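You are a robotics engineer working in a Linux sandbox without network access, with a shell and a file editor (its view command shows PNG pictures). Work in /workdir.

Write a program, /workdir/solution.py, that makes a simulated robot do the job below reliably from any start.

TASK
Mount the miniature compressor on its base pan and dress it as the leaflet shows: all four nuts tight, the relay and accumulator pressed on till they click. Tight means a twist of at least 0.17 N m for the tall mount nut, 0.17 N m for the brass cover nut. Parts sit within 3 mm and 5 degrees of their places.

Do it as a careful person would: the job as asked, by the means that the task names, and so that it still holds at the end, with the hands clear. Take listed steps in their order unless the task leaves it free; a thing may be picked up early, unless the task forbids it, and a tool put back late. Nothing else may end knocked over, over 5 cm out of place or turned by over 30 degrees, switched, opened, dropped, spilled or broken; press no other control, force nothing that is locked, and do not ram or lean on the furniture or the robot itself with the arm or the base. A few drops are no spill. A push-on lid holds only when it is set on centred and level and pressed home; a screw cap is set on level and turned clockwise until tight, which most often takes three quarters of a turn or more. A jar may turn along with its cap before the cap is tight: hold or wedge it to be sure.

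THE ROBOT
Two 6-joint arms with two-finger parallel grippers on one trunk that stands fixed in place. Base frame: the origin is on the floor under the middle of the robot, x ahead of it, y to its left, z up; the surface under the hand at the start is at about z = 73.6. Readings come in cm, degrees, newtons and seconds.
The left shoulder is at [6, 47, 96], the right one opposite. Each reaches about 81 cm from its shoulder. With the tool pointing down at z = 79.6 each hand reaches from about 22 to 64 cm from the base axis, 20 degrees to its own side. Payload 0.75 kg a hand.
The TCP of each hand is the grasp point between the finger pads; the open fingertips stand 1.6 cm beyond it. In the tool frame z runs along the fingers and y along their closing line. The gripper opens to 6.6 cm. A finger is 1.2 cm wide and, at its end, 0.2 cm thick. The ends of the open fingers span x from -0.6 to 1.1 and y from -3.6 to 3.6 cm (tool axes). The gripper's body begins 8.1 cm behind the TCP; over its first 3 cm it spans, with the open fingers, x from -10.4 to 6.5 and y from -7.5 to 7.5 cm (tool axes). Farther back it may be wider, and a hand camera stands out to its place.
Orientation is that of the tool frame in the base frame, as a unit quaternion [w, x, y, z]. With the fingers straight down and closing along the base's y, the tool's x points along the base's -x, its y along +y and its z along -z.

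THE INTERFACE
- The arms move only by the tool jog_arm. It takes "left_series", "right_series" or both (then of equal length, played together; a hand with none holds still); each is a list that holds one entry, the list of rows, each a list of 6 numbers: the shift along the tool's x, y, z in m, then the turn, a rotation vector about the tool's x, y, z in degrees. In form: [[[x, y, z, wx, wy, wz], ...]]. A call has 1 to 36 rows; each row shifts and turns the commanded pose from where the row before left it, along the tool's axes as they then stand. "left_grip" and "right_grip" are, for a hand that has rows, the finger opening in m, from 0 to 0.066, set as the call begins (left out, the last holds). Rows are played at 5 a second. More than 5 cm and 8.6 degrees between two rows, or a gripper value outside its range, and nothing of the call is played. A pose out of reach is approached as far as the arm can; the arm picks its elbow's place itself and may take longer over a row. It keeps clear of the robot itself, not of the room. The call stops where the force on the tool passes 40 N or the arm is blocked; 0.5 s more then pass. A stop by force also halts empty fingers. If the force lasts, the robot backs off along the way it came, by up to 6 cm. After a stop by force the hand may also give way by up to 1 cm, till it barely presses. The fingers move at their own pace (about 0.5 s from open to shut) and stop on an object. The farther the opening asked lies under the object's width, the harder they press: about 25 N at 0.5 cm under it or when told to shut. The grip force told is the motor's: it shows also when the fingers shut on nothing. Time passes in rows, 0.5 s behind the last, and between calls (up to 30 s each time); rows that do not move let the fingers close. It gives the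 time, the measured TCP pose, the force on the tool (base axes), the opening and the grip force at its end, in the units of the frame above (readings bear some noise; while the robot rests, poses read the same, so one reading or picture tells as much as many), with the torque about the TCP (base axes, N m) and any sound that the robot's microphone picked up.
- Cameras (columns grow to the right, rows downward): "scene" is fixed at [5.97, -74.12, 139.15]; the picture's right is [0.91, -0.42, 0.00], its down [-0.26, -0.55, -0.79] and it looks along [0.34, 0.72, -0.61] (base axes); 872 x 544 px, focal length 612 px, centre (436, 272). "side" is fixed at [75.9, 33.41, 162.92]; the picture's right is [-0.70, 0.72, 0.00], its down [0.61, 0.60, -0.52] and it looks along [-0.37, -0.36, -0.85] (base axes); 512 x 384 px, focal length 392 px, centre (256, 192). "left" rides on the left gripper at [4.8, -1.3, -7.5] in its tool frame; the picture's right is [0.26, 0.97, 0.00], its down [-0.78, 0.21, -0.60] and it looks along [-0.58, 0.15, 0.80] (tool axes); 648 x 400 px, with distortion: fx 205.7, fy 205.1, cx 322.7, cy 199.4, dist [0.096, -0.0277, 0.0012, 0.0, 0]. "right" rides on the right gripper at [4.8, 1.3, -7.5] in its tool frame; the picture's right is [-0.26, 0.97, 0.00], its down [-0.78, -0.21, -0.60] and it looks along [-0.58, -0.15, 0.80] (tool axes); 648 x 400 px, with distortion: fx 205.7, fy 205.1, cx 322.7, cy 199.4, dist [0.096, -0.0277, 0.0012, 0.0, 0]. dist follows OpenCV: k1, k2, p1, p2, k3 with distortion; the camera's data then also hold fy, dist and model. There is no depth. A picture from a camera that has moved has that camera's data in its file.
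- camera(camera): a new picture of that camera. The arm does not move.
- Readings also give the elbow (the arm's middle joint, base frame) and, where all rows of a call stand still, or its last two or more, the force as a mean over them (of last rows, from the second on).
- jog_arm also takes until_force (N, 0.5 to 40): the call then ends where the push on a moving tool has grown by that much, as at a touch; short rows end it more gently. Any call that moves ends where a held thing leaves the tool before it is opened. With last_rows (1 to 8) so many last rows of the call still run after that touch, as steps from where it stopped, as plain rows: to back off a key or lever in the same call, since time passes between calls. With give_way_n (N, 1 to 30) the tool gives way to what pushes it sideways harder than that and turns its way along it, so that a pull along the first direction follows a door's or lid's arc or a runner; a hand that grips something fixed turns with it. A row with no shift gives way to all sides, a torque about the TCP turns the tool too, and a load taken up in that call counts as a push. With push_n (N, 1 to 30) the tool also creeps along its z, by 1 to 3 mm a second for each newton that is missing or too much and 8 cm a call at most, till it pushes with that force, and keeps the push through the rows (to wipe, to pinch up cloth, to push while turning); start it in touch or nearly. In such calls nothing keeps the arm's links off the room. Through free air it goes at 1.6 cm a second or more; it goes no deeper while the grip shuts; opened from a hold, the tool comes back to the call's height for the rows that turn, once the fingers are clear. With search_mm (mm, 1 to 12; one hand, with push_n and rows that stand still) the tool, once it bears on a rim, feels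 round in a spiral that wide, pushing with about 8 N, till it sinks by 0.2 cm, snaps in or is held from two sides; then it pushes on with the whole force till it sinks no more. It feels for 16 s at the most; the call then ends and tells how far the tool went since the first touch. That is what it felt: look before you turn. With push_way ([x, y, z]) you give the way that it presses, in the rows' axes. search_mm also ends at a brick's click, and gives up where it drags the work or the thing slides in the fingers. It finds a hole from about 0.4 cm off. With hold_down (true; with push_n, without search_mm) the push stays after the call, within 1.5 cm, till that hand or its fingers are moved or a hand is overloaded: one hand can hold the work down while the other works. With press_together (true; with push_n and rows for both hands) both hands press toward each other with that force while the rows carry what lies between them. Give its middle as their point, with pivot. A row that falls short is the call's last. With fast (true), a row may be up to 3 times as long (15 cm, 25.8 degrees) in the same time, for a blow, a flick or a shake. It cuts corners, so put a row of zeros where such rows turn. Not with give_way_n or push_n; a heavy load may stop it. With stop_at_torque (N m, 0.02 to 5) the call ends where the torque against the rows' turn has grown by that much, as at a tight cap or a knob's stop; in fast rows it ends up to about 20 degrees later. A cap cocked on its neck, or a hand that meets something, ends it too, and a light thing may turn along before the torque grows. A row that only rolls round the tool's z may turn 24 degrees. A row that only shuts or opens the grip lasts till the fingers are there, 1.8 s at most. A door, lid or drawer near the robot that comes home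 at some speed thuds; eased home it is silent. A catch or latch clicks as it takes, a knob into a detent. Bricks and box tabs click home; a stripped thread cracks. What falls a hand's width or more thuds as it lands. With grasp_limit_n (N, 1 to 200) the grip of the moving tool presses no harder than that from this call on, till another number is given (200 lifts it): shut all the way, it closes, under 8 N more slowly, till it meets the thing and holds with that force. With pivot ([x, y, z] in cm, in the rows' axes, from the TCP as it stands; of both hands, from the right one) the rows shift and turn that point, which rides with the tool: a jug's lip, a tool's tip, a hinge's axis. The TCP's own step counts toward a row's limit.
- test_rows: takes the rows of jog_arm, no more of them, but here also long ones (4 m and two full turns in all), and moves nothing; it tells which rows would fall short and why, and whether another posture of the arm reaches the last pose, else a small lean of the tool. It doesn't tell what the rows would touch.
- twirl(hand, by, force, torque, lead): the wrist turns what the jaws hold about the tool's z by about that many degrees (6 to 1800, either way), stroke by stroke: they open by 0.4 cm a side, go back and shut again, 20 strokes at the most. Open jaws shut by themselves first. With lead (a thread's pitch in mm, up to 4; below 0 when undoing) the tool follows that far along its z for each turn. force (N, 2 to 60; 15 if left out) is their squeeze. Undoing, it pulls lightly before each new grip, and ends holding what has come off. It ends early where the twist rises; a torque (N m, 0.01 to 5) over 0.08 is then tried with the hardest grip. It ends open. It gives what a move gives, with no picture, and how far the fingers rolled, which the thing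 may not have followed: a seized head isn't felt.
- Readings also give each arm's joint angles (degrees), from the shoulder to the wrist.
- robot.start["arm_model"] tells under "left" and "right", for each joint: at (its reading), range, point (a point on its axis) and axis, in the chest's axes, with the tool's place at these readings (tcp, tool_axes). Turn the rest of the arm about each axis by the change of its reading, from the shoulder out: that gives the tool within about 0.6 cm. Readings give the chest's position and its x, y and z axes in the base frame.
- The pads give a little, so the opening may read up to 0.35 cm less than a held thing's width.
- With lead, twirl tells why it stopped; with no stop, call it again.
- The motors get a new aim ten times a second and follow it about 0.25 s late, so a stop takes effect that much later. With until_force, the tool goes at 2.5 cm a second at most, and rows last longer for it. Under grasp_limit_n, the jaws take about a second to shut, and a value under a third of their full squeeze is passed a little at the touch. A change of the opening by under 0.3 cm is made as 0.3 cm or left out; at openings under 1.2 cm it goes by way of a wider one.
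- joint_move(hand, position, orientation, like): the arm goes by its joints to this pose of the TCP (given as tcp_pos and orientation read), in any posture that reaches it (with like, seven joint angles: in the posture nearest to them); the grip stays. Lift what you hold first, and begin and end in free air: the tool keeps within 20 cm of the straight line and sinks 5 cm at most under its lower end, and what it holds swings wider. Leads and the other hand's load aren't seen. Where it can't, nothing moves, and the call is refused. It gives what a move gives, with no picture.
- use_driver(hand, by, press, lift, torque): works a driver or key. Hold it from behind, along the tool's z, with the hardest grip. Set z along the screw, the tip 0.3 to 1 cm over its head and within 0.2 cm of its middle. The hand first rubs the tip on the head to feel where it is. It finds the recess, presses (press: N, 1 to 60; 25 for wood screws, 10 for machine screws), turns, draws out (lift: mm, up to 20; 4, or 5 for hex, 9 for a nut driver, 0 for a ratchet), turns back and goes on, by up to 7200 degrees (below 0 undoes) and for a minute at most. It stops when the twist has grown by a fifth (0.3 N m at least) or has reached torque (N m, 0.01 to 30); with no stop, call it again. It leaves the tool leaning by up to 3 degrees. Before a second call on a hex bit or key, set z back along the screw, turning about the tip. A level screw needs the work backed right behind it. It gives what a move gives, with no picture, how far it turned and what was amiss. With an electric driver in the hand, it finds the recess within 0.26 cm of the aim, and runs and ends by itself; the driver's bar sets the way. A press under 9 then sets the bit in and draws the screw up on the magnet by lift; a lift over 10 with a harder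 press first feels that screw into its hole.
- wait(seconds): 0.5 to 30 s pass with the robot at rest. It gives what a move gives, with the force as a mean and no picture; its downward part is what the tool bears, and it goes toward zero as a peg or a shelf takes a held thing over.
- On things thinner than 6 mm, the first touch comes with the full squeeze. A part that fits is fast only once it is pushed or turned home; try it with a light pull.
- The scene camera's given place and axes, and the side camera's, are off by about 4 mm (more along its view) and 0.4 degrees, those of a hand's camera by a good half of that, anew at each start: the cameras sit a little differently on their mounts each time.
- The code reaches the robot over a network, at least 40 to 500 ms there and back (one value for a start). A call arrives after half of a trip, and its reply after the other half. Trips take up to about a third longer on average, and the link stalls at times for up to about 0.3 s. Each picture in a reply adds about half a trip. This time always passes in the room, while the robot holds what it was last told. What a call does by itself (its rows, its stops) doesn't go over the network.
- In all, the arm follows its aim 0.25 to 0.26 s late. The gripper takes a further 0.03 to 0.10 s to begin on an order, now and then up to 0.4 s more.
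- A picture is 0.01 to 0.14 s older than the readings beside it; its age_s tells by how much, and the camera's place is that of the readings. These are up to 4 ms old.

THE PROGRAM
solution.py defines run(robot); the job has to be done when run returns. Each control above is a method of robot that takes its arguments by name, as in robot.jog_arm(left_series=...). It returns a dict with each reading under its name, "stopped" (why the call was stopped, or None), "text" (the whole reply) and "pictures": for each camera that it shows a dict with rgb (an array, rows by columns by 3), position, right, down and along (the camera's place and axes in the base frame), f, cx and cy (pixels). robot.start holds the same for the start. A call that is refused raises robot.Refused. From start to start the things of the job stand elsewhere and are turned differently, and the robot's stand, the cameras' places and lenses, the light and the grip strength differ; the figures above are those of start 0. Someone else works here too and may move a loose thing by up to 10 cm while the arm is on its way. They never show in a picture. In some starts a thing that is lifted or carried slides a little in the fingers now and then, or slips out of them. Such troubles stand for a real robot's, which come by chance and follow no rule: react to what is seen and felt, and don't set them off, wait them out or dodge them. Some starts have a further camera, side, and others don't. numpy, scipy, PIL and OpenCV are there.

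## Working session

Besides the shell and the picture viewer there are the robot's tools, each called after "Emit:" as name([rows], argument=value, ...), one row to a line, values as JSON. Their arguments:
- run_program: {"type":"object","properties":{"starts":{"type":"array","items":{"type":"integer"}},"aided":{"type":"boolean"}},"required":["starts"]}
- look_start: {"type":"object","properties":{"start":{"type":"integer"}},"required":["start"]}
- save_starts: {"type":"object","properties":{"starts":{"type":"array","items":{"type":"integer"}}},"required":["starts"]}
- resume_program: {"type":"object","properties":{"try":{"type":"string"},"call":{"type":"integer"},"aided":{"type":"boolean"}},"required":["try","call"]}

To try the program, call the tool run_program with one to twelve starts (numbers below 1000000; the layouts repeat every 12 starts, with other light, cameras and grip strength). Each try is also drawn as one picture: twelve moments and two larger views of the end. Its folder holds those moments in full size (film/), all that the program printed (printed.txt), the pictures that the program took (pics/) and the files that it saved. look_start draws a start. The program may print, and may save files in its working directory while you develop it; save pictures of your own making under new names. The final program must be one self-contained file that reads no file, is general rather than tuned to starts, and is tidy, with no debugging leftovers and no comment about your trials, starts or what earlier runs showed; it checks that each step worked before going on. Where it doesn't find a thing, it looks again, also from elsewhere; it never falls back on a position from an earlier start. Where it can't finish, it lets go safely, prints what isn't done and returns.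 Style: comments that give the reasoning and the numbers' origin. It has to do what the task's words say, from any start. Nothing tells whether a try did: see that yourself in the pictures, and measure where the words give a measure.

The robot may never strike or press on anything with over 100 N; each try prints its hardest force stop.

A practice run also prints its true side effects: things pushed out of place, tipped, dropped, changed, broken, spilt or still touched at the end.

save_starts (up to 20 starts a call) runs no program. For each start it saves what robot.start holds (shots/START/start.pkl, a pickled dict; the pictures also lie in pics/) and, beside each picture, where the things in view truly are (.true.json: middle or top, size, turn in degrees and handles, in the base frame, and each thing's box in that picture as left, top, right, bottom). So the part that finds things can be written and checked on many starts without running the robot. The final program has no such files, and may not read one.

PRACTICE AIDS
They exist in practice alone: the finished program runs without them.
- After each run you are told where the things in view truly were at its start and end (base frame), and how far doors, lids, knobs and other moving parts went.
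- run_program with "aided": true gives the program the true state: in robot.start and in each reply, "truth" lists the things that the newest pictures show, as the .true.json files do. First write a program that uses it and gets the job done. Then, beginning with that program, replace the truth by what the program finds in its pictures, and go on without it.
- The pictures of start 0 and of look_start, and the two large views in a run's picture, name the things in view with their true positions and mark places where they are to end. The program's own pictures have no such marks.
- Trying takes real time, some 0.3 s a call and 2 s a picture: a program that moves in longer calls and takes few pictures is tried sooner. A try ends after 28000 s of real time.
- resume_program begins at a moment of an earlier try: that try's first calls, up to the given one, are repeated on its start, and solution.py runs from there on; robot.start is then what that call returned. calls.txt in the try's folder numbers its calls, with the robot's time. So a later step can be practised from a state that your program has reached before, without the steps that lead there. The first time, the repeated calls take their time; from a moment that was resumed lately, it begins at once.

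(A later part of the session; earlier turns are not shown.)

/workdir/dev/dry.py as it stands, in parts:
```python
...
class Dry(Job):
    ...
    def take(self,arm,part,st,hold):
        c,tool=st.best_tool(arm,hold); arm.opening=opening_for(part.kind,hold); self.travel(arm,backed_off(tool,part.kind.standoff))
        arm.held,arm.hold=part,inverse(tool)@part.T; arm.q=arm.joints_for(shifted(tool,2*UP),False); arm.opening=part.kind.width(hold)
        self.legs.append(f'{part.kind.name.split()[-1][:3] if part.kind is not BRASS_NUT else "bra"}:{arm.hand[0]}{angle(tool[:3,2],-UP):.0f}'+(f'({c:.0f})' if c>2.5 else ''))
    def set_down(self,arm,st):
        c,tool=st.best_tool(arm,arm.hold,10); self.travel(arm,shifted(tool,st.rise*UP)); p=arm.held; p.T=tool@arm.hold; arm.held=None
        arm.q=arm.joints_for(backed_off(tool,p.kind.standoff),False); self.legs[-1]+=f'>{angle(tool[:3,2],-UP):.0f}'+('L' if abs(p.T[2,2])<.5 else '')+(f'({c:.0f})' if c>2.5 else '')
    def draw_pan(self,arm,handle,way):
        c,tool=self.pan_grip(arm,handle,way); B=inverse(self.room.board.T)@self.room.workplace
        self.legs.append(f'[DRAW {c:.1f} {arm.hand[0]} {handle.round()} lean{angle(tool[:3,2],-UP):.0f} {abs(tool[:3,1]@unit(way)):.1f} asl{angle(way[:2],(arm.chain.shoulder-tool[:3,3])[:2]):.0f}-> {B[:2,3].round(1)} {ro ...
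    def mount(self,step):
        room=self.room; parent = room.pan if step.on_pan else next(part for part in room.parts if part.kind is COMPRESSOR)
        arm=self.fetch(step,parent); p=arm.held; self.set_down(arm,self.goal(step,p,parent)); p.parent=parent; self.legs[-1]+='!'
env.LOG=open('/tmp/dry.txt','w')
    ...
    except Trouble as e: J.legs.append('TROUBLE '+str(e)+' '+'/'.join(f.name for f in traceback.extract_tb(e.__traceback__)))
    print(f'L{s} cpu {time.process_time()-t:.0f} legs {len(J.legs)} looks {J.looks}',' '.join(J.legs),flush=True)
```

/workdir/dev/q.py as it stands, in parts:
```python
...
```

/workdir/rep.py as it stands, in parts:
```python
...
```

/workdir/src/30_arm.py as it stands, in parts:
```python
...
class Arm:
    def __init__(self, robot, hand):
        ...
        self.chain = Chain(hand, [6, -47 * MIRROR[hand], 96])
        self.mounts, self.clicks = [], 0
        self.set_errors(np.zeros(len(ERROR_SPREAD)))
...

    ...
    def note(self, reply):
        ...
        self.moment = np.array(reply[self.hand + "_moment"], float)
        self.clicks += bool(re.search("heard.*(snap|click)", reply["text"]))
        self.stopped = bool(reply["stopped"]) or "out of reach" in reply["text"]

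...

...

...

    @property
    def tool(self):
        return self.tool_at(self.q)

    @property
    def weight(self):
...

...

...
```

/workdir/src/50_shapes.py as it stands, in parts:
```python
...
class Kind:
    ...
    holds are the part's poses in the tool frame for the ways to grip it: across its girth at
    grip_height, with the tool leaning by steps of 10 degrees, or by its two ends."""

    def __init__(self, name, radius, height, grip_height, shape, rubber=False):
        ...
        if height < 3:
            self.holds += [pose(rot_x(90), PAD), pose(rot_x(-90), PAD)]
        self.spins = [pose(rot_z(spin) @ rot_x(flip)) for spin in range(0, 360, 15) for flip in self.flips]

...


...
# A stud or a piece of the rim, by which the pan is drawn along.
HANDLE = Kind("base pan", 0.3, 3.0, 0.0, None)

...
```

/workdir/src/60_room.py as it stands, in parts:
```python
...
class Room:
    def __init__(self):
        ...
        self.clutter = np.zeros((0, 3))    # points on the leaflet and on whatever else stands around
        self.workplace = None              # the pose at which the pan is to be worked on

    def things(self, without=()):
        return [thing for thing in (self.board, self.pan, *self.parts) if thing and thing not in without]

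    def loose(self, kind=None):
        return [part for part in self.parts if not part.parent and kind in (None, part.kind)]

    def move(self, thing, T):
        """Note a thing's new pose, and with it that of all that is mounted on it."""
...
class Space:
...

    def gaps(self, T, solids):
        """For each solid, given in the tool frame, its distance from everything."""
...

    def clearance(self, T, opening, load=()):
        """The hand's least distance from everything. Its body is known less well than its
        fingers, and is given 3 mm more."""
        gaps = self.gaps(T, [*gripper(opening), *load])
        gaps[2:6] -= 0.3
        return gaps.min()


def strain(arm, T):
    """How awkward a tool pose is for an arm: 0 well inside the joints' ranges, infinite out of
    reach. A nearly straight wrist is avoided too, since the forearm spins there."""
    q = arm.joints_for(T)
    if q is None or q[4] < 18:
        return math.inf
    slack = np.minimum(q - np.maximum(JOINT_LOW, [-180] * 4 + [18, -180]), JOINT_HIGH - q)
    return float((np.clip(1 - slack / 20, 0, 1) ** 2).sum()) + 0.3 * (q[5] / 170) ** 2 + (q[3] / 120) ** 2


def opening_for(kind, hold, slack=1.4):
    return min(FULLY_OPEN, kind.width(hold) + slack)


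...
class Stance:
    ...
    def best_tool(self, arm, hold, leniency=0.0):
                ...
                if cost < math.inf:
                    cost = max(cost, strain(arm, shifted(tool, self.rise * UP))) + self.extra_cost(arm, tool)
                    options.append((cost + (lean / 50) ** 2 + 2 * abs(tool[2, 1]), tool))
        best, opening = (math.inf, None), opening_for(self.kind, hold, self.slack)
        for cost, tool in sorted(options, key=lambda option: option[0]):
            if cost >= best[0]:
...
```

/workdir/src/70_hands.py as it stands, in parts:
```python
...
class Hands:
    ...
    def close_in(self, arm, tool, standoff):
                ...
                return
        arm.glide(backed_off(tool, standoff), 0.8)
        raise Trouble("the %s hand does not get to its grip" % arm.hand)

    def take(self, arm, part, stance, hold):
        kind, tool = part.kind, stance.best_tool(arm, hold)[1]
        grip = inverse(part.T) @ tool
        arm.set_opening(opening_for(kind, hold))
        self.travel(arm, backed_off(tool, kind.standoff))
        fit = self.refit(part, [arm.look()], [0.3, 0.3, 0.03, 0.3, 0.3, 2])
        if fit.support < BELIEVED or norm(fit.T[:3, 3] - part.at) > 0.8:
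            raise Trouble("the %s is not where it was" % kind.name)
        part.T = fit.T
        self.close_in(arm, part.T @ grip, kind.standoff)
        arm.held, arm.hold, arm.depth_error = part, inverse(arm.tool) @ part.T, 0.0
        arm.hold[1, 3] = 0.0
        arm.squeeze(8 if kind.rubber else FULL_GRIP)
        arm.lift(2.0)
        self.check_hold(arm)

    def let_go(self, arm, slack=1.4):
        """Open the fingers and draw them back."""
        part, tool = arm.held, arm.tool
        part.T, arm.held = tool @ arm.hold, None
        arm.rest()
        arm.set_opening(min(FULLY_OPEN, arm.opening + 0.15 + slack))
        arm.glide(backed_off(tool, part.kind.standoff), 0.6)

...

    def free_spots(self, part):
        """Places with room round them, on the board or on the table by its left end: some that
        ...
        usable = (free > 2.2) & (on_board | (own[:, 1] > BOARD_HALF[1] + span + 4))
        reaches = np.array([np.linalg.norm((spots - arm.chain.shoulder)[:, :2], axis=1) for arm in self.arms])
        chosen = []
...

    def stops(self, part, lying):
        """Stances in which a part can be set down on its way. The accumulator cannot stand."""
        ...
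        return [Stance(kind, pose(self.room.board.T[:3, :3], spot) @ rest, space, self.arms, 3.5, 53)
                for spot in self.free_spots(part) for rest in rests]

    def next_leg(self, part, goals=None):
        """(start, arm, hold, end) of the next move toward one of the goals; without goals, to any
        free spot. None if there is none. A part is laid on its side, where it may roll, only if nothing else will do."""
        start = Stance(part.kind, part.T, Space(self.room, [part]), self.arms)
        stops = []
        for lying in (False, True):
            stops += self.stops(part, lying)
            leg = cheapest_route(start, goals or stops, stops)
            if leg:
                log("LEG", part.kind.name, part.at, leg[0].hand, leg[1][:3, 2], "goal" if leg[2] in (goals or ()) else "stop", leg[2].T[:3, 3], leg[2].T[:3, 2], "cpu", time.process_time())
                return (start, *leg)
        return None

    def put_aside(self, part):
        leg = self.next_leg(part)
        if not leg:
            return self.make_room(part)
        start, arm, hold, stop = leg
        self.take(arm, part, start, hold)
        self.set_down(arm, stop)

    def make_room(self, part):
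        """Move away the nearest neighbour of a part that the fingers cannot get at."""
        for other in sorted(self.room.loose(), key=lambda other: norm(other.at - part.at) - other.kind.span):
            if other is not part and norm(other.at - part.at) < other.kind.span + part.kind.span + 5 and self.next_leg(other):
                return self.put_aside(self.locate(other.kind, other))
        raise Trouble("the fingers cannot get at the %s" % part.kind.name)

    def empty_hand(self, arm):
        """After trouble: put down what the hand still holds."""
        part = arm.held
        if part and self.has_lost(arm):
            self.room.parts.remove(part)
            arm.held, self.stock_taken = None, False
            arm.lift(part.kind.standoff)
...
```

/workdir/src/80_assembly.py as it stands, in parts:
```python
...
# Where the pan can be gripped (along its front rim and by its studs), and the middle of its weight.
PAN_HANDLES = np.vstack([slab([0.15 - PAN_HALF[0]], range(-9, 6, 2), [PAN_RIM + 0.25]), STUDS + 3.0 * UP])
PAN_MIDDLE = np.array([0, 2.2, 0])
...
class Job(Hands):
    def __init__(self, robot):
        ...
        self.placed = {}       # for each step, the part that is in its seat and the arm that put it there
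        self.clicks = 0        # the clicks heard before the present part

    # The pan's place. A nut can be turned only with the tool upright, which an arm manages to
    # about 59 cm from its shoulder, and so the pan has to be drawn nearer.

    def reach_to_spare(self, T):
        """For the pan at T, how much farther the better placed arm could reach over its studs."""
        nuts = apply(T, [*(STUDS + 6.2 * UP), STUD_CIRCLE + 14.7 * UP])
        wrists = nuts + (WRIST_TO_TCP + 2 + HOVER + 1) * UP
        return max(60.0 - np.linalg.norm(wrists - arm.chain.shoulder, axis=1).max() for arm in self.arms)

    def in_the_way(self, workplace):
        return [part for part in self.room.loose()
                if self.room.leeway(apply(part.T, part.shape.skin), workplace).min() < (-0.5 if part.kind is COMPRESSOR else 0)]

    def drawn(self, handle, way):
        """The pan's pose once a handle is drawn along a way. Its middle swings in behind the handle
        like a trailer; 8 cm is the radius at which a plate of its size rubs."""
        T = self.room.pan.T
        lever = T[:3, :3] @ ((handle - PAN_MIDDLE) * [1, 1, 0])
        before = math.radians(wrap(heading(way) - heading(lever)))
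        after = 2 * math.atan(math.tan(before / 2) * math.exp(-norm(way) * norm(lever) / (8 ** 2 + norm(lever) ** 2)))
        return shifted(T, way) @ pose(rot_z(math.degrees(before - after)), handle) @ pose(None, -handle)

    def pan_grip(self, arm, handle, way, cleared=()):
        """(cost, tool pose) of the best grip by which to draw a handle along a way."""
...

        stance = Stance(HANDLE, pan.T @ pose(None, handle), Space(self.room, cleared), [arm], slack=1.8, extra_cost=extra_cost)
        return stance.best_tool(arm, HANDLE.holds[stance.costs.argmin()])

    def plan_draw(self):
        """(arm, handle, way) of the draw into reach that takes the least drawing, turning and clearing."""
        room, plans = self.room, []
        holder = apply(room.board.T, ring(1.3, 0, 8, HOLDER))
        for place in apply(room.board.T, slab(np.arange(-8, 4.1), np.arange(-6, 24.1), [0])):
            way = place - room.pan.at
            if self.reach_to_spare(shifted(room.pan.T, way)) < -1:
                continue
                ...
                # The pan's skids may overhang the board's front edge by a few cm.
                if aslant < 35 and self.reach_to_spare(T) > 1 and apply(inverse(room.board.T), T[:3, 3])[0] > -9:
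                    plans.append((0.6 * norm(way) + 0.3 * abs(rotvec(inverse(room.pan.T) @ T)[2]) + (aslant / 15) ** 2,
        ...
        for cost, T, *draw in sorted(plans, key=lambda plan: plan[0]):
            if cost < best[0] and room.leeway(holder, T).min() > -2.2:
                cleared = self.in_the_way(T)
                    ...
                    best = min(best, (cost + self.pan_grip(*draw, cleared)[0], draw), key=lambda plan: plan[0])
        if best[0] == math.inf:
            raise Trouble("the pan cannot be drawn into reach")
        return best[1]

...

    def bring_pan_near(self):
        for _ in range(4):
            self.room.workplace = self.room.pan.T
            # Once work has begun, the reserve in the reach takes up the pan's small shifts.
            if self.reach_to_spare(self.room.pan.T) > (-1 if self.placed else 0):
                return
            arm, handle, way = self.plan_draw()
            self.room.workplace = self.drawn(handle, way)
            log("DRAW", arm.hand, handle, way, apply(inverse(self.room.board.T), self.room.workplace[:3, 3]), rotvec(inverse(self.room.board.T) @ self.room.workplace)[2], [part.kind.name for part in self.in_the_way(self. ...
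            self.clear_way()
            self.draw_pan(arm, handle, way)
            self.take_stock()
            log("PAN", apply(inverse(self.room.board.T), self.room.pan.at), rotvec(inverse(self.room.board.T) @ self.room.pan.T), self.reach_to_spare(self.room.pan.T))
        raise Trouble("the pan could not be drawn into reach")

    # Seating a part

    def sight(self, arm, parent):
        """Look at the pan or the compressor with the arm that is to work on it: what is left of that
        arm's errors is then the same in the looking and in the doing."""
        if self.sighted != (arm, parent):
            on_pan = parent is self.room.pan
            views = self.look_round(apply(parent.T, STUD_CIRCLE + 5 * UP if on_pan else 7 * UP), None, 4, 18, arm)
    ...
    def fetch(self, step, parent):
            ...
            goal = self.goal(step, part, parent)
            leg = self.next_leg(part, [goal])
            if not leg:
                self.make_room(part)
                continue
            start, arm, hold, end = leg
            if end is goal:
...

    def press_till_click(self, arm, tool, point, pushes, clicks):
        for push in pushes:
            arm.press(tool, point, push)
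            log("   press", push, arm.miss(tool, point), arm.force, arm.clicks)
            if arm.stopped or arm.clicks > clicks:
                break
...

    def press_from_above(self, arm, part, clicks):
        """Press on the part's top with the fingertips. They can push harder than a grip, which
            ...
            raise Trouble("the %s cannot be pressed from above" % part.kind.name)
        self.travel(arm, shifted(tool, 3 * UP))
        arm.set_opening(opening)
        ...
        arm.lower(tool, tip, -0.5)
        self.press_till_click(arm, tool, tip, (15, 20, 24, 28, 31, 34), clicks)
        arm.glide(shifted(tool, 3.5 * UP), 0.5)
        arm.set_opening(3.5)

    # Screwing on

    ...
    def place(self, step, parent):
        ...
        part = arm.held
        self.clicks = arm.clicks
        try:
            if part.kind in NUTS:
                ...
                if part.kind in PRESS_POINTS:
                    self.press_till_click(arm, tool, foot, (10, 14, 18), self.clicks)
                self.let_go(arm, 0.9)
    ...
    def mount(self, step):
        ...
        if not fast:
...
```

```bash
cd /workdir && ./mk && cd dev && cat > t12.py <<'E'
from q import *
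J=restore('/workdir/runs/029_start0/ck_441.pkl'); R=J.room
p=R.loose(PROTECTOR)[0]; p.T[:3,3]=[42.13,-41.45,74.44]
print(R.board.at,heading(R.board.T[:3,0]),apply(inverse(R.board.T),p.at),p.axis)
C=[q for q in R.parts if q.kind is COMPRESSOR][0]
for fl in (0,180):
    p.T=p.T@pose(rot_x(fl))
    g=J.goal(STEPS[11],p,C); st,arm,hold,end=J.next_leg(p,[g]); c,tool=st.best_tool(arm,hold); print(c,tool[:3],st.space.gaps(tool,gripper(3.1)))
J=restore('/workdir/runs/029_start6/ck_172.pkl'); R=J.room
for p in R.loose(MOUNT):
    st=Stance(MOUNT,p.T,Space(R,[p]),J.arms); print(p.at,apply(inverse(R.pan.T),p.at),st.costs)
print(J.goal(STEPS[0],p,R.pan).costs)
J=restore('/workdir/runs/029_start8/ck_436.pkl'); R=J.room
C=[q for q in R.parts if q.kind is COMPRESSOR][0]; part=R.loose(ACCUMULATOR)[0]; part.T=C.T@STEPS[10].seat
height, opening = PRESS_POINTS[part.kind]; tip = np.array([PAD[0], 0, FINGERTIP]); sp=Space(R,[part])
for arm in J.arms:
  for lean in (0,-8,8,-16,16):
    hold=pose(rot_y(180 + lean), tip) @ pose(None, -height * UP)
    o=[(round(strain(arm,t),1),round(strain(arm,shifted(t,2*UP)),1),round(sp.clearance(t,opening),2)) for t in part.T @ np.array(part.kind.spins) @ inverse(hold)]
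    print(arm.hand,lean,o[::4],norm(part.at+(height+21.6)*UP-arm.chain.shoulder))
print(J.reach_to_spare(R.pan.T))
E
python3 t12.py
```

```text
[44.36 -4.14 74.45] 2.076977929074056 [ -3.58 -37.21   0.04] [-0.13 -0.16 -0.98]Traceback (most recent call last):
  File "/workdir/dev/t12.py", line 8, in <module>
    g=J.goal(STEPS[11],p,C); st,arm,hold,end=J.next_leg(p,[g]); c,tool=st.best_tool(arm,hold); print(c,tool[:3],st.space.gaps(tool,gripper(3.1)))
                             ^^^^^^^^^^^^^^^
TypeError: cannot unpack non-iterable NoneType object
```

```bash
cd /workdir/dev && sed -i 's/^p=R.loose(PROTECTOR)\[0\]; /p=R.loose(PROTECTOR)[0]; p.T=pose(rot_z(-10+90)@rot_y(90)); /' t12.py && python3 t12.py; cd .. && python3 snaps.py 029_start0 46 47; grep -i "protector" runs/029_start0/printed.txt
```

```text
[44.36 -4.14 74.45] 2.076977929074056 [ -3.58 -37.21   0.04] [0.17 0.98 0.  ]Traceback (most recent call last):
  File "/workdir/dev/t12.py", line 8, in <module>
    g=J.goal(STEPS[11],p,C); st,arm,hold,end=J.next_leg(p,[g]); c,tool=st.best_tool(arm,hold); print(c,tool[:3],st.space.gaps(tool,gripper(3.1)))
                             ^^^^^^^^^^^^^^^
TypeError: cannot unpack non-iterable NoneType object
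```

View /workdir/v/a.png

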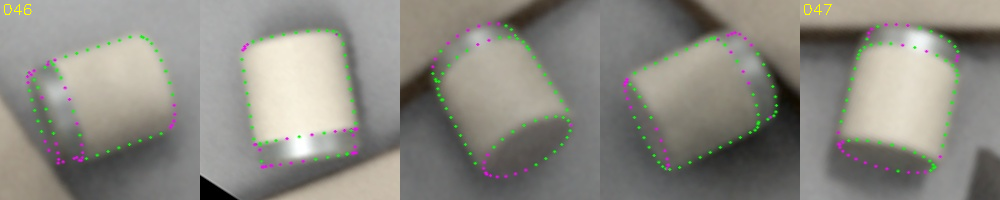

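```bash
cd /workdir/dev && python3 - <<'E'
import re
s=open('t12.py').read()
s=s.replace("g=J.goal(STEPS[11],p,C); st,arm,hold,end=J.next_leg(p,[g]); c,tool=st.best_tool(arm,hold); print(c,tool[:3],st.space.gaps(tool,gripper(3.1)))",
"g=J.goal(STEPS[11],p,C); print(g.costs.round(1)); print(Stance(PROTECTOR,p.T,Space(R,[p]),J.arms).costs.round(1)); print(len(J.free_spots(p)),J.next_leg(p,[g]))")
open('t12.py','w').write(s)
E
python3 t12.py
```

```text
[44.36 -4.14 74.45] 2.076977929074056 [ -3.58 -37.21   0.04] [0.17 0.98 0.  ]
[[inf inf inf inf inf inf inf inf inf inf inf inf inf inf inf inf inf inf inf inf inf inf inf inf inf inf inf inf inf inf inf inf inf inf inf inf inf inf]
 [inf inf inf inf inf inf inf inf inf inf inf inf inf inf inf inf 1.3 0.9 0.  0.9 1.3 inf inf inf inf inf inf inf inf inf inf inf inf inf inf inf inf inf]]
[[inf inf inf inf inf inf inf inf inf inf inf inf inf inf inf inf inf inf inf inf inf inf inf inf inf inf inf inf inf inf inf inf inf inf inf inf inf inf]
 [inf inf inf inf inf inf inf inf inf inf inf inf inf inf inf inf inf inf inf inf inf inf inf inf inf inf inf inf inf inf inf inf inf inf inf inf inf inf]]
9 None
[[inf inf inf inf inf inf inf inf inf inf inf inf inf inf inf inf inf inf inf inf inf inf inf inf inf inf inf inf inf inf inf inf inf inf inf inf inf inf]
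 [inf inf inf inf inf inf inf inf inf inf inf inf inf inf inf inf 1.3 0.9 0.  0.9 1.3 inf inf inf inf inf inf inf inf inf inf inf inf inf inf inf inf inf]]
[[inf inf inf inf inf inf inf inf inf inf inf inf inf inf inf inf inf inf inf inf inf inf inf inf inf inf inf inf inf inf inf inf inf inf inf inf inf inf]
 [inf inf inf inf inf inf 2.3 1.5 0.4 0.1 0.3 1.  1.7 2.4 2.9 inf inf inf inf inf inf inf inf 2.1 1.5 0.9 0.3 0.2 0.3 1.1 2.4 3.6 inf inf inf inf inf inf]]
LEG protector [ 42.13 -41.45  74.44] right [-0.77  0.   -0.64] stop [ 43.95 -34.18  75.4 ] [ 0.01 -0.    1.  ] cpu 3.82
9 (<solution.Stance object at 0x7f7110d97f70>, <solution.Arm object at 0x7f7110bf0f50>, array([[-0.64,  0.  , -0.77,  0.66],
       [ 0.  ,  1.  ,  0.  ,  0.  ],
       [ 0.77,  0.  , -0.64,  1.44],
       [ 0.  ,  0.  ,  0.  ,  1.  ]]), <solution.Stance object at 0x7f70f7d8d1d0>)
[52.25 10.96 75.02] [ 5.3  17.78  0.92] [[ inf  inf  inf  inf  inf 0.97 0.57 0.37 0.36 0.75 0.15 0.16 0.5  0.94 1.54  inf  inf  inf  inf  inf]
 [ inf  inf  inf  inf  inf  inf  inf  inf  inf  inf  inf  inf  inf  inf  inf  inf  inf  inf  inf  inf]]
[33.05 26.18 74.65] [-15.7   30.4    0.36] [[ inf  inf  inf 0.82 0.33 0.14 0.04 0.1  0.9   inf 1.74 0.33 0.37 0.68 1.02 1.38 1.78  inf  inf  inf]
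 [ inf  inf  inf  inf  inf  inf  inf  inf  inf  inf  inf  inf  inf  inf  inf  inf  inf  inf  inf  inf]]
[32.51 20.45 74.65] [-15.49  24.64   0.39] [[ inf  inf  inf 0.64 0.36 0.17 0.05 0.02 0.39 1.05 0.92 0.19 0.25 0.4  0.66 0.99 1.46  inf  inf  inf]
 [ inf  inf  inf  inf  inf  inf  inf  inf  inf  inf  inf  inf  inf  inf  inf  inf  inf  inf  inf  inf]]
[[ inf  inf  inf  inf  inf  inf  inf  inf  inf  inf  inf  inf  inf  inf  inf  inf  inf  inf  inf  inf]
 [ inf  inf  inf  inf  inf  inf 0.57 0.38 0.37 0.8  0.15 0.18 0.5   inf  inf  inf  inf  inf  inf  inf]]
left 0 [(inf, inf, np.float64(2.14)), (inf, inf, np.float64(1.64)), (inf, inf, np.float64(1.61)), (inf, inf, np.float64(2.07)), (inf, inf, np.float64(1.61)), (inf, inf, np.float64(1.64))] 64.83659740711904
left -8 [(inf, inf, np.float64(2.2)), (inf, inf, np.float64(1.57)), (inf, inf, np.float64(1.7)), (inf, inf, np.float64(1.94)), (inf, inf, np.float64(1.7)), (inf, inf, np.float64(1.57))] 64.83659740711904
left 8 [(inf, inf, np.float64(2.04)), (inf, inf, np.float64(1.7)), (inf, inf, np.float64(1.57)), (inf, inf, np.float64(2.15)), (inf, inf, np.float64(1.57)), (inf, inf, np.float64(1.7))] 64.83659740711904
left -16 [(inf, inf, np.float64(1.93)), (inf, inf, np.float64(1.49)), (inf, inf, np.float64(1.75)), (inf, inf, np.float64(2.06)), (inf, inf, np.float64(1.75)), (inf, inf, np.float64(1.49))] 64.83659740711904
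left 16 [(inf, inf, np.float64(2.06)), (inf, inf, np.float64(1.75)), (inf, inf, np.float64(1.49)), (inf, inf, np.float64(2.18)), (inf, inf, np.float64(1.49)), (np.float64(0.3), np.float64(0.5), np.float64(1.75))] 64.83659740711904
right 0 [(np.float64(0.0), np.float64(0.0), np.float64(2.14)), (np.float64(0.0), np.float64(0.0), np.float64(1.64)), (np.float64(0.0), np.float64(0.0), np.float64(1.61)), (np.float64(0.2), np.float64(0.2), np.float64(2.07)), (inf, inf, np.float64(1.61)), (np.float64(0.1), np.float64(0.1), np.float64(1.64))] 50.90116771326288
right -8 [(np.float64(0.0), np.float64(0.0), np.float64(2.2)), (np.float64(0.0), np.float64(0.0), np.float64(1.57)), (np.float64(0.0), np.float64(0.0), np.float64(1.7)), (np.float64(0.1), np.float64(0.1), np.float64(1.94)), (inf, inf, np.float64(1.7)), (np.float64(0.1), np.float64(0.1), np.float64(1.57))] 50.90116771326288
right 8 [(np.float64(0.0), np.float64(0.0), np.float64(2.04)), (np.float64(0.0), np.float64(0.0), np.float64(1.7)), (np.float64(0.1), np.float64(0.1), np.float64(1.57)), (np.float64(0.2), np.float64(0.2), np.float64(2.15)), (inf, inf, np.float64(1.57)), (np.float64(0.2), np.float64(0.2), np.float64(1.7))] 50.90116771326288
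right -16 [(np.float64(0.0), np.float64(0.0), np.float64(1.93)), (np.float64(0.0), np.float64(0.0), np.float64(1.49)), (np.float64(0.0), np.float64(0.0), np.float64(1.75)), (np.float64(0.1), np.float64(0.1), np.float64(2.06)), (inf, inf, np.float64(1.75)), (np.float64(0.1), np.float64(0.1), np.float64(1.49))] 50.90116771326288
right 16 [(np.float64(0.1), np.float64(0.1), np.float64(2.06)), (np.float64(0.0), np.float64(0.0), np.float64(1.75)), (np.float64(0.1), np.float64(0.1), np.float64(1.49)), (np.float64(0.2), np.float64(0.2), np.float64(2.18)), (inf, inf, np.float64(1.49)), (np.float64(0.2), np.float64(0.2), np.float64(1.75))] 50.90116771326288
2.4164149953557015
```

```bash
cd /workdir && cp -r src src_029 && python3 - <<'E'
from rep import *
# room
rep('60','''        self.workplace = None              # the pose at which the pan is to be worked on
''','''        self.workplace = None              # the pose at which the pan is to be worked on
        self.lane = np.zeros((0, 3))       # points over which the compressor is to be slid
        self.barred = []                   # tool poses on the way to which a hand has met something

    @property
    def holder(self):
        """Points round the post that is fixed to the board."""
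        return apply(self.board.T, ring(1.3, 0, 8, HOLDER))
''')
cut('60','    def gaps(self, T, solids):','def strain(','''    def clearance(self, T, opening, load=()):
        """The least distance from everything of the hand and of further solids in the tool frame."""
        solids, own = [*gripper(opening), *load], apply(inverse(T), self.points)
        corners = apply(T, np.vstack([solid.corners for solid in solids]))
        firsts = np.cumsum([0] + [len(solid.corners) for solid in solids])
        heights = corners[:, 2] - self.room.ground(corners)
        # Plain things such as cloth give no spots, so beyond the board the hand's body keeps 4 cm higher.
        body = slice(firsts[2], firsts[6])
        heights[body] -= 4 * (np.abs(apply(inverse(self.room.board.T), corners[body])[:, :2]) > BOARD_HALF + 3).any(1)
        gaps = np.minimum(distances(solids, own[(np.abs(own - [-2, 0, -6]) < [16, 13, 20]).all(1)]),
                          np.minimum.reduceat(heights, firsts[:-1]))
        gaps[2:6] -= 0.3    # the body is known less well than the fingers
        return gaps.min()


''')
rep('60','''def opening_for(''','''def overreach(arm, tool):
    """How much too far out the compressor is for the shoulder to raise it. That joint's motor stalls
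    with the middle of hand and load 53 cm from its axis. It can still hold and lower them beyond."""
    return max(0.0, norm((apply(tool, [0, 0, -6]) - arm.chain.shoulder)[:2]) - 51.5)


def opening_for(''')
rep('60','''                    cost = max(cost, strain(arm, shifted(tool, self.rise * UP))) + self.extra_cost(arm, tool)
                    options''','''                    cost = max(cost, strain(arm, shifted(tool, self.rise * UP))) + self.extra_cost(arm, tool)
                    cost += 0.6 * overreach(arm, tool) if self.kind is COMPRESSOR else 0
                    cost += 5 * sum(norm((tool - T)[:3, 3]) < 2 and norm(rotvec(inverse(T) @ tool)) < 15 for T in self.space.room.barred)
                    options''')
rep('50','''            self.holds += [pose(rot_x(90), PAD), pose(rot_x(-90), PAD)]
''','''            self.holds += [pose(R(side), PAD) @ pose(None, rise * UP) for R, rise in ((rot_x, 0), (rot_y, 0.3)) for side in (-90, 90)]
''')
rep('50','''    grip_height, with the tool leaning by steps of 10 degrees, or by its two ends."""''','''    grip_height, with the tool leaning by steps of 10 degrees. A small part that lies against
    something may also be taken by its two ends, or nearer its lower end."""''')
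rep('50','HANDLE = Kind("base pan", 0.3, 3.0, 0.0, None)','HANDLE = Kind("base pan", 0.5, 3.0, 0.0, None)')
rep('80',', [arm], slack=1.8, extra_cost',', [arm], extra_cost')
# hands
rep('70','''        arm.glide(backed_off(tool, standoff), 0.8)
        raise Trouble("the %s hand does not get to its grip" % arm.hand)
''','''        arm.glide(backed_off(tool, standoff), 0.8)
        self.room.barred.append(tool)
        raise Trouble("the %s hand does not get to its grip" % arm.hand)

    def plan_slide(self, arm, part, tool):
        """(way, the loose parts on it) by which to slide the compressor to where the arm can lift it."""
        room, options = self.room, []
        outline = apply(part.T, part.shape.skin)
        inward = overreach(arm, tool) * unit((arm.chain.shoulder - part.at) * [1, 1, 0])

        def meets(lane, points):
            before, passing = (spatial.cKDTree(own[:, :2]).query(points[:, :2])[0].min() for own in (outline, lane))
            return passing < min(1.1, before - 0.1)

        for aslant in range(-40, 41, 10):
            way = rot_z(aslant) @ inward / math.cos(math.radians(aslant))
            lane = np.vstack([outline + share * way for share in np.linspace(0, 1, 12)])
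            met = [thing for thing in room.things([part, room.board]) if meets(lane, apply(thing.T, thing.shape.skin))]
            on_board = (np.abs(apply(inverse(room.board.T), part.at + way)[:2]) < BOARD_HALF - BODY_RADIUS).all()
            if on_board and not meets(lane, room.holder) and all(thing in room.loose() for thing in met):
                options.append((norm(way) + 10 * len(met), way, met, lane))
        if not options:
            raise Trouble("the compressor stands too far out to be lifted")
        _, way, met, room.lane = min(options, key=lambda option: option[0])
        return way, met
''')
rep('70','''        part.T = fit.T
        self.close_in(arm, part.T @ grip, kind.standoff)
''','''        slide = self.plan_slide(arm, part, tool)[0] if kind is COMPRESSOR and overreach(arm, tool) else None
        part.T = fit.T
        self.close_in(arm, part.T @ grip, kind.standoff)
''')
rep('70','''        arm.lift(2.0)
        self.check_hold(arm)
''','''        if slide is not None:
            arm.glide(shifted(arm.tool, slide), 0.4, free=False)
            self.room.lane = np.zeros((0, 3))
            log("  slid", slide, arm.miss(tool), overreach(arm, arm.tool), arm.force)
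        arm.lift(2.0)
        self.check_hold(arm)
''')
cut('70','    def free_spots(self, part):','        reaches = np.array(','''    def free_spots(self, part, in_pan=False):
        """Places with room round them, on the board or on the table by its left end, or else in the
        pan: some that both hands reach, and some near each."""
        room, span = self.room, part.kind.span
        own = np.array(slab(np.arange(-12, 12.1, 1.5), np.arange(-33, 48.1, 1.5), [0]))
        on_board = (np.abs(own[:, :2]) < BOARD_HALF - span - 1).all(1)
        spots = apply(room.board.T, own)
        spots[:, 2] = room.ground(spots)
        points = np.vstack([room.clutter, room.holder, room.lane]
                           + [apply(thing.T, thing.shape.skin) for thing in room.things([part, room.board])])
        free = spatial.cKDTree(points[:, :2]).query(spots[:, :2])[0] - span
        if in_pan:
            usable = (free > 1.2) & (np.abs(apply(inverse(room.pan.T), spots)[:, :2]) < PAN_HALF).all(1)
        else:
            free = np.minimum(free, room.leeway(spots, room.workplace) + 2 - span)
            usable = (free > 2.2) & (on_board | (own[:, 1] > BOARD_HALF[1] + span + 4))
''')
rep('70','def stops(self, part, lying):','def stops(self, part, lying, in_pan=False):')
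rep('70','for spot in self.free_spots(part) for rest in rests]','for spot in self.free_spots(part, in_pan) for rest in rests]')
cut('70','    def next_leg(self, part, goals=None):','    def make_room(','''    def next_leg(self, part, goals=None):
        """(start, arm, hold, end) of the next move toward one of the goals; without goals, to any
        free spot. None if there is none. The pan serves only for passing a part on. A part is laid
        on its side, where it may roll, only if nothing else will do."""
        start = Stance(part.kind, part.T, Space(self.room, [part]), self.arms)
        stops = []
        for lying, in_pan in itertools.product((False, True), (False, True) if goals else (False,)):
            stops += self.stops(part, lying, in_pan)
            leg = cheapest_route(start, goals or stops, stops)
            if leg:
                log("LEG", part.kind.name, part.at, leg[0].hand, leg[1][:3, 2], "goal" if leg[2] in (goals or ()) else "stop", leg[2].T[:3, 3], leg[2].T[:3, 2], "cpu", time.process_time())
                return (start, *leg)
        return None

    def open_leg(self, part, goals=None):
        """The next leg. If another part stands in its way, that is moved instead, and None returned."""
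        leg = self.next_leg(part, goals)
        if not leg:
            return self.make_room(part)
        start, arm, hold, _ = leg
        tool = start.best_tool(arm, hold)[1]
        if part.kind is COMPRESSOR and overreach(arm, tool):
            for other in self.plan_slide(arm, part, tool)[1]:
                return self.put_aside(self.locate(other.kind, other))
        return leg

    def put_aside(self, part):
        leg = self.open_leg(part)
        if leg:
            start, arm, hold, stop = leg
            self.take(arm, part, start, hold)
            self.set_down(arm, stop)

''')
rep('80','''            leg = self.next_leg(part, [goal])
            if not leg:
                self.make_room(part)
                continue
''','''            leg = self.open_leg(part, [goal])
            if not leg:
                continue
''')
rep('80','STUDS + 3.0 * UP])','STUDS + 4.5 * UP])')
cut('80','    # The pan\'s place.','    def in_the_way(','''    # The pan's place. A nut can be turned only with the tool upright, which an arm manages to
    # about 59 cm from its shoulder, and so the pan has to be drawn nearer.

    def reach_for_nuts(self, T):
        """For the pan at T, how much farther the better placed arm could reach over its studs."""
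        nuts = apply(T, [*(STUDS + 6.2 * UP), STUD_CIRCLE + 14.7 * UP])
        wrists = nuts + (WRIST_TO_TCP + 2 + HOVER + 1) * UP
        return max(60.0 - np.linalg.norm(wrists - arm.chain.shoulder, axis=1).max() for arm in self.arms)

    def wishes(self):
        """What may be asked of the pan's pose, the most first; each gives the reach to spare. The arm
        next to the compressor lifts it out to 56 cm, and lowers it well out to 65. If no one place suits
        both it and the nuts, the pan is drawn on for the nuts once the compressor is in."""
        for compressor in self.room.loose(COMPRESSOR):
            shoulder = min((arm.chain.shoulder for arm in self.arms), key=lambda shoulder: norm(shoulder - compressor.at))

            def within(reach, T):
                return reach - norm((apply(T, STUD_CIRCLE) - shoulder)[:2])

            return [lambda T: min(self.reach_for_nuts(T), within(57, T)), *(functools.partial(within, reach) for reach in range(56, 66, 2))]
        return [self.reach_for_nuts]

''')
rep('80','''    def plan_draw(self):
        """(arm, handle, way) of the draw into reach that takes the least drawing, turning and clearing."""
        room, plans = self.room, []
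        holder = apply(room.board.T, ring(1.3, 0, 8, HOLDER))
''','''    def plan_draw(self, wish):
        """(arm, handle, way) of the draw that meets a wish with the least drawing, turning and clearing, or None."""
        room, plans = self.room, []
''')
rep('80','if self.reach_to_spare(shifted(room.pan.T, way)) < -1:','if wish(shifted(room.pan.T, way)) < -1:')
rep('80','and self.reach_to_spare(T) > 1 and','and wish(T) > 1 and')
rep('80','room.leeway(holder, T)','room.leeway(room.holder, T)')
rep('80','''        if best[0] == math.inf:
            raise Trouble("the pan cannot be drawn into reach")
        return best[1]''','''        return best[1]''')
cut('80','    def bring_pan_near(self):','    # Seating a part','''    def bring_pan_near(self):
        room = self.room
        for _ in range(4):
            room.workplace = room.pan.T
            for wish in self.wishes():
                # Once work has begun, the reserve in the reach takes up the pan's small shifts.
                if wish(room.pan.T) > (-1 if self.placed else 0):
                    return
                draw = self.plan_draw(wish)
                if draw:
                    break
            else:
                break
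            room.workplace = self.drawn(*draw[1:])
            log("DRAW", draw[0].hand, *draw[1:], apply(inverse(self.room.board.T), self.room.workplace[:3, 3]), rotvec(inverse(self.room.board.T) @ self.room.workplace)[2], [part.kind.name for part in self.in_the_way(self.room.workplace)])
            self.clear_way()
            self.draw_pan(*draw)
            self.take_stock()
            log("PAN", apply(inverse(self.room.board.T), self.room.pan.at), rotvec(inverse(self.room.board.T) @ self.room.pan.T), wish(self.room.pan.T))
        raise Trouble("the pan could not be drawn into reach")

''')
# clicks
rep('80','''        self.clicks = 0        # the clicks heard before the present part
''','')
rep('80','''    def press_till_click(self, arm, tool, point, pushes, clicks):''','''    @property
    def clicked(self):
        return any(arm.clicked for arm in self.arms)

    def press_till_click(self, arm, tool, point, pushes):''')
rep('80','arm.force, arm.clicks)','arm.force, arm.clicked)')
rep('80','if arm.stopped or arm.clicks > clicks:','if arm.stopped or self.clicked:')
cut('80','    def press_from_above(','        self.travel(arm, shifted(tool, 3 * UP))','''    def press_from_above(self, arm, part):
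        """Press on the part's top with the fingertips. They can push harder than a grip, which
        slips at 25 N, and leave the part free to stand straight. Returns the arm that has done it:
        the given one, if that reaches."""
        height, opening = PRESS_POINTS[part.kind]
        tip = np.array([PAD[0], 0, FINGERTIP])

        def best_tool():
            stance = Stance(part.kind, part.T, Space(self.room, [part]), [arm], slack=opening - 2 * part.kind.radius)
            return stance.best_tool(arm, pose(rot_y(180), tip) @ pose(None, -height * UP))[1]

        if best_tool() is None:
            arm = self.other(arm)
            self.sight(arm, part.parent)
        tool = best_tool()
        if tool is None:
            raise Trouble("the %s cannot be pressed from above" % part.kind.name)
''')
rep('80','(15, 20, 24, 28, 31, 34), clicks)','(15, 20, 24, 28, 31, 34))')
rep('80','''        arm.set_opening(3.5)
''','''        arm.set_opening(3.5)
        return arm
''')
rep('80','''        self.clicks = arm.clicks
''','''        arm.clicked = self.other(arm).clicked = False
''')
rep('80','(10, 14, 18), self.clicks)','(10, 14, 18))')
rep('80','''            if arm.clicks == self.clicks:
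                self.confirm(arm, part, step, parent, step.catch)
                self.press_from_above(arm, part, self.clicks)
            fast = arm.clicks > self.clicks
''','''            if not self.clicked:
                self.confirm(arm, part, step, parent, step.catch)
                arm = self.press_from_above(arm, part)
            fast = self.clicked
''')
rep('30','self.mounts, self.clicks = [], 0','self.mounts, self.clicked = [], False')
rep('30','self.clicks += bool(','self.clicked |= bool(')
rep('dev/dry.py',"        arm=self.fetch(step,parent)","        self.bring_pan_near(); arm=self.fetch(step,parent)")
rep('dev/dry.py',"p.parent=parent; self.legs","p.parent=parent; self.placed[step]=1; self.legs")
rep('dev/dry.py',"self.room.pan.T=self.room.workplace","self.room.move(self.room.pan,self.room.workplace)")
rep('dev/dry.py',"        arm.held,arm.hold=part,inverse(tool)@part.T; arm.q=","""        arm.held,arm.hold=part,inverse(tool)@part.T
        if part.kind is COMPRESSOR and overreach(arm,tool): w=self.plan_slide(arm,part,tool)[0]; tool=shifted(tool,w); self.legs.append(f'SLIDE{w[:2].round()}{overreach(arm,tool):.1f}'); self.room.lane=np.zeros((0,3))
        arm.q=""")
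rep('dev/dry.py',"    def draw_pan(","        if p.kind is COMPRESSOR: self.legs[-1]+=f'OVER{overreach(arm,tool):.1f}'\n    def draw_pan(")
E
cd dev && (python3 dry.py 1 2 3 5 > /tmp/d1.txt 2>&1 & python3 dry.py 11 6 0 9 > /tmp/d2.txt 2>&1; wait; cat /tmp/d1.txt /tmp/d2.txt)
```

```text
L1 cpu 45 legs 11 looks 72 acc:r9>10L bra:r1>1 [DRAW 3.5 r [-9. -1.  2.] lean30 1.0 asl21-> [-8.  -1.6] -4] mou:l30>30 mou:r20>20! mou:l19>20! mou:l30>30 mou:r10>10! cov:r50>49(3) bra:r19>20 TROUBLE the fingers cannot get at the accumulator <module>/mount/fetch/open_leg/put_aside/open_leg/make_room
L2 cpu 24 legs 27 looks 120 bra:r0>0 [DRAW 1.2 r [-9. -3.  2.] lean0 0.9 asl9-> [-7.9 -4.3] -2] mou:r32>10! mou:l10>10 mou:r20>20! mou:l10>10 mou:r20>20! cov:r30>30 SLIDE[-4. -1.]0.0 com:r20(3)>20OVER0.0! bus:r30>30 bus:r0>0! bus:l30>30! bus:l0>0 bus:r20>20! nut:l10>10 nut:r20>20 nut:r0>0! nut:l20>20 nut:r20>20 nut:r0>0! nut:l20>20 nut:r20>20 nut:r0>0! acc:r42(3)>50! pro:r0>0! TROUBLE the fingers cannot get at the relay <module>/mount/fetch/open_leg/make_room
L3 cpu 26 legs 31 looks 140 cov:r6>10 [DRAW 0.9 r [-9. -1.  2.] lean1 0.9 asl18-> [-7. -2.] -0] mou:r20>20! mou:l20>20! mou:l17>40 mou:r20>20! SLIDE[-7. -3.]0.0 com:r30(5)>30OVER0.0! bus:l9>9 bus:r20>19 bus:r1>1! bus:l18>50 bus:l20>20! bus:l0>0L bus:l50>40 bus:r20>20! nut:r30>29 nut:r1>1! nut:l1>1 nut:r20>19 nut:r1>1! nut:l1>1 nut:r20>19 nut:r1>1! acc:r1>1L acc:r40>49! pro:r1>1! rel:l1>1 rel:r20>20! cov:r1>1! bra:r1>1!
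L5 cpu 12 legs 2 looks 12 pro:r1>1 TROUBLE the fingers cannot get at the compressor <module>/bring_pan_near/clear_way/put_aside/open_leg/make_room
L11 cpu 0 legs 1 looks 0 TROUBLE the pan could not be drawn into reach <module>/bring_pan_near
L6 cpu 34 legs 27 looks 132 pro:r0>0 rel:r0>0 [DRAW 2.9 r [ 6. -2.  4.] lean20 1.0 asl11-> [1.4 1.1] -11] mou:l20>20 mou:r20>20! mou:l9>30! mou:l2>20 mou:r10>10! com:r20>20OVER0.4! bus:l10>10 bus:r0>0! bus:l20>20! bus:l1>0L bus:l40>50 bus:r10>10! nut:l0>0 nut:r0>0! nut:l20>20 nut:l32>30L nut:r50(4)>40 nut:r0>0! nut:r0>0! acc:r51(3)>40! pro:r0>0! rel:r0>0! cov:r7>20! bra:r0>0!
L0 cpu 30 legs 29 looks 148 bus:l0>0 cov:r0>0 [DRAW 1.0 r [-9. -3.  2.] lean0 0.9 asl22-> [-3.  -2.1] -1] mou:l30>30! mou:l10>10! mou:l30>30! com:r10>10OVER0.1! bus:l0>0 bus:r20>20! bus:l10>10! bus:l0>0 bus:r20>20! nut:l0>0 nut:r20>20 nut:r0>0! nut:l12>10L nut:l50>40 nut:l0>0! nut:l0>0 nut:r20>20 nut:r0>0! acc:r41>50! pro:r0>0L pro:r40(3)>50 pro:r0>0! rel:l20>20! cov:r0>0! bra:r40>50 bra:r0>0!
L9 cpu 20 legs 24 looks 124 pro:r0>0 bra:r0>0 [DRAW 1.1 r [-9. -5.  2.] lean0 0.9 asl18-> [-5.7 -4.7] -4] mou:l20>20! mou:l10>10! mou:l15>30! SLIDE[-0. -0.]0.0 com:r20>20OVER0.3! bus:l30>30! bus:l10>10! bus:l0>0 bus:r20>20! nut:l0>0 nut:r20>20 nut:r0>0! nut:l0>0! nut:l0>0 nut:r20>20 nut:r0>0! acc:r43>50! pro:r0>0! rel:l10>10! cov:r0>0! bra:r0>0!
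```

```bash
cd /workdir/dev && python3 - <<'E'
s=open('dry.py').read()
s=s.replace("    print(f'L{s} cpu","""    im=np.full((420,640,3),255,np.uint8); Bi=inverse(R.board.T); P=lambda p:(lambda p:(int(340-p[1]*6.5),int(190-p[0]*6.5)))(apply(Bi,p))
    for th in R.things():
        for p in apply(th.T,th.shape.skin): cv2.circle(im,P(p),1,(0,0,0) if not th.kind else (0,0,200),-1)
        if th.kind: cv2.putText(im,th.kind.name[:3],P(th.at),0,0.4,(200,0,0))
    for p in [*R.clutter,*R.lane]: cv2.circle(im,P(p),0,(0,160,0),-1)
    for a in arms:
        for r in (57,68): cv2.circle(im,P(a.chain.shoulder),int(r*6.5),(255,150,0))
    cv2.putText(im,str(s),(5,20),0,0.7,(0,0,0)); cv2.imwrite(f'/workdir/v/dry{s}.png',im)
    print(f'L{s} cpu""")
open('dry.py','w').write(s)
E
cd .. && python3 - <<'E'
from rep import *
rep('80','within(57, T)), *(functools.partial(within, reach) for reach in range(56, 66, 2))]','within(58, T)), *(functools.partial(within, reach) for reach in range(58, 67, 2))]')
rep('80','lifts it out to 56 cm','lifts it out to 58 cm')
E
cd dev; (python3 dry.py 1 2 > /tmp/d1.txt 2>&1 & python3 dry.py 11 5 > /tmp/d2.txt 2>&1; wait; cat /tmp/d1.txt /tmp/d2.txt); cd ..; python3 mont.py v/a.png 2 1 v/dry{1,2,5,11}.png
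```

```text
L1 cpu 44 legs 11 looks 72 acc:r9>10L bra:r1>1 [DRAW 3.5 r [-9. -1.  2.] lean30 1.0 asl21-> [-8.  -1.6] -4] mou:l30>30 mou:r20>20! mou:l19>20! mou:l30>30 mou:r10>10! cov:r50>49(3) bra:r19>20 TROUBLE the fingers cannot get at the accumulator <module>/mount/fetch/open_leg/put_aside/open_leg/make_room
L2 cpu 24 legs 27 looks 120 bra:r0>0 [DRAW 1.2 r [-9. -3.  2.] lean0 0.9 asl9-> [-7.9 -4.3] -2] mou:r32>10! mou:l10>10 mou:r20>20! mou:l10>10 mou:r20>20! cov:r30>30 SLIDE[-4. -1.]0.0 com:r20(3)>20OVER0.0! bus:r30>30 bus:r0>0! bus:l30>30! bus:l0>0 bus:r20>20! nut:l10>10 nut:r20>20 nut:r0>0! nut:l20>20 nut:r20>20 nut:r0>0! nut:l20>20 nut:r20>20 nut:r0>0! acc:r42(3)>50! pro:r0>0! TROUBLE the fingers cannot get at the relay <module>/mount/fetch/open_leg/make_room
L11 cpu 72 legs 20 looks 112 pro:r10>10 acc:r18>10L bra:r50>50 [DRAW 5.5 r [-5. -8.  4.] lean40 0.7 asl6-> [-3.9 -5.7] -17] bra:l0>0 [DRAW 3.6 l [-9.  5.  2.] lean20 0.8 asl9-> [-6.5 -3.4] -21] mou:l40>40 mou:r30>30! mou:l1>30! mou:l15>30 mou:r20>20! acc:r10>10L acc:r10>10L acc:r10>10L acc:r10>10L acc:r10>10L acc:r10>10L acc:r10>10L acc:r10>10L TROUBLE the compressor does not get nearer to its place <module>/mount/fetch
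L5 cpu 12 legs 2 looks 12 pro:r1>1 TROUBLE the fingers cannot get at the compressor <module>/bring_pan_near/clear_way/put_aside/open_leg/make_room
```

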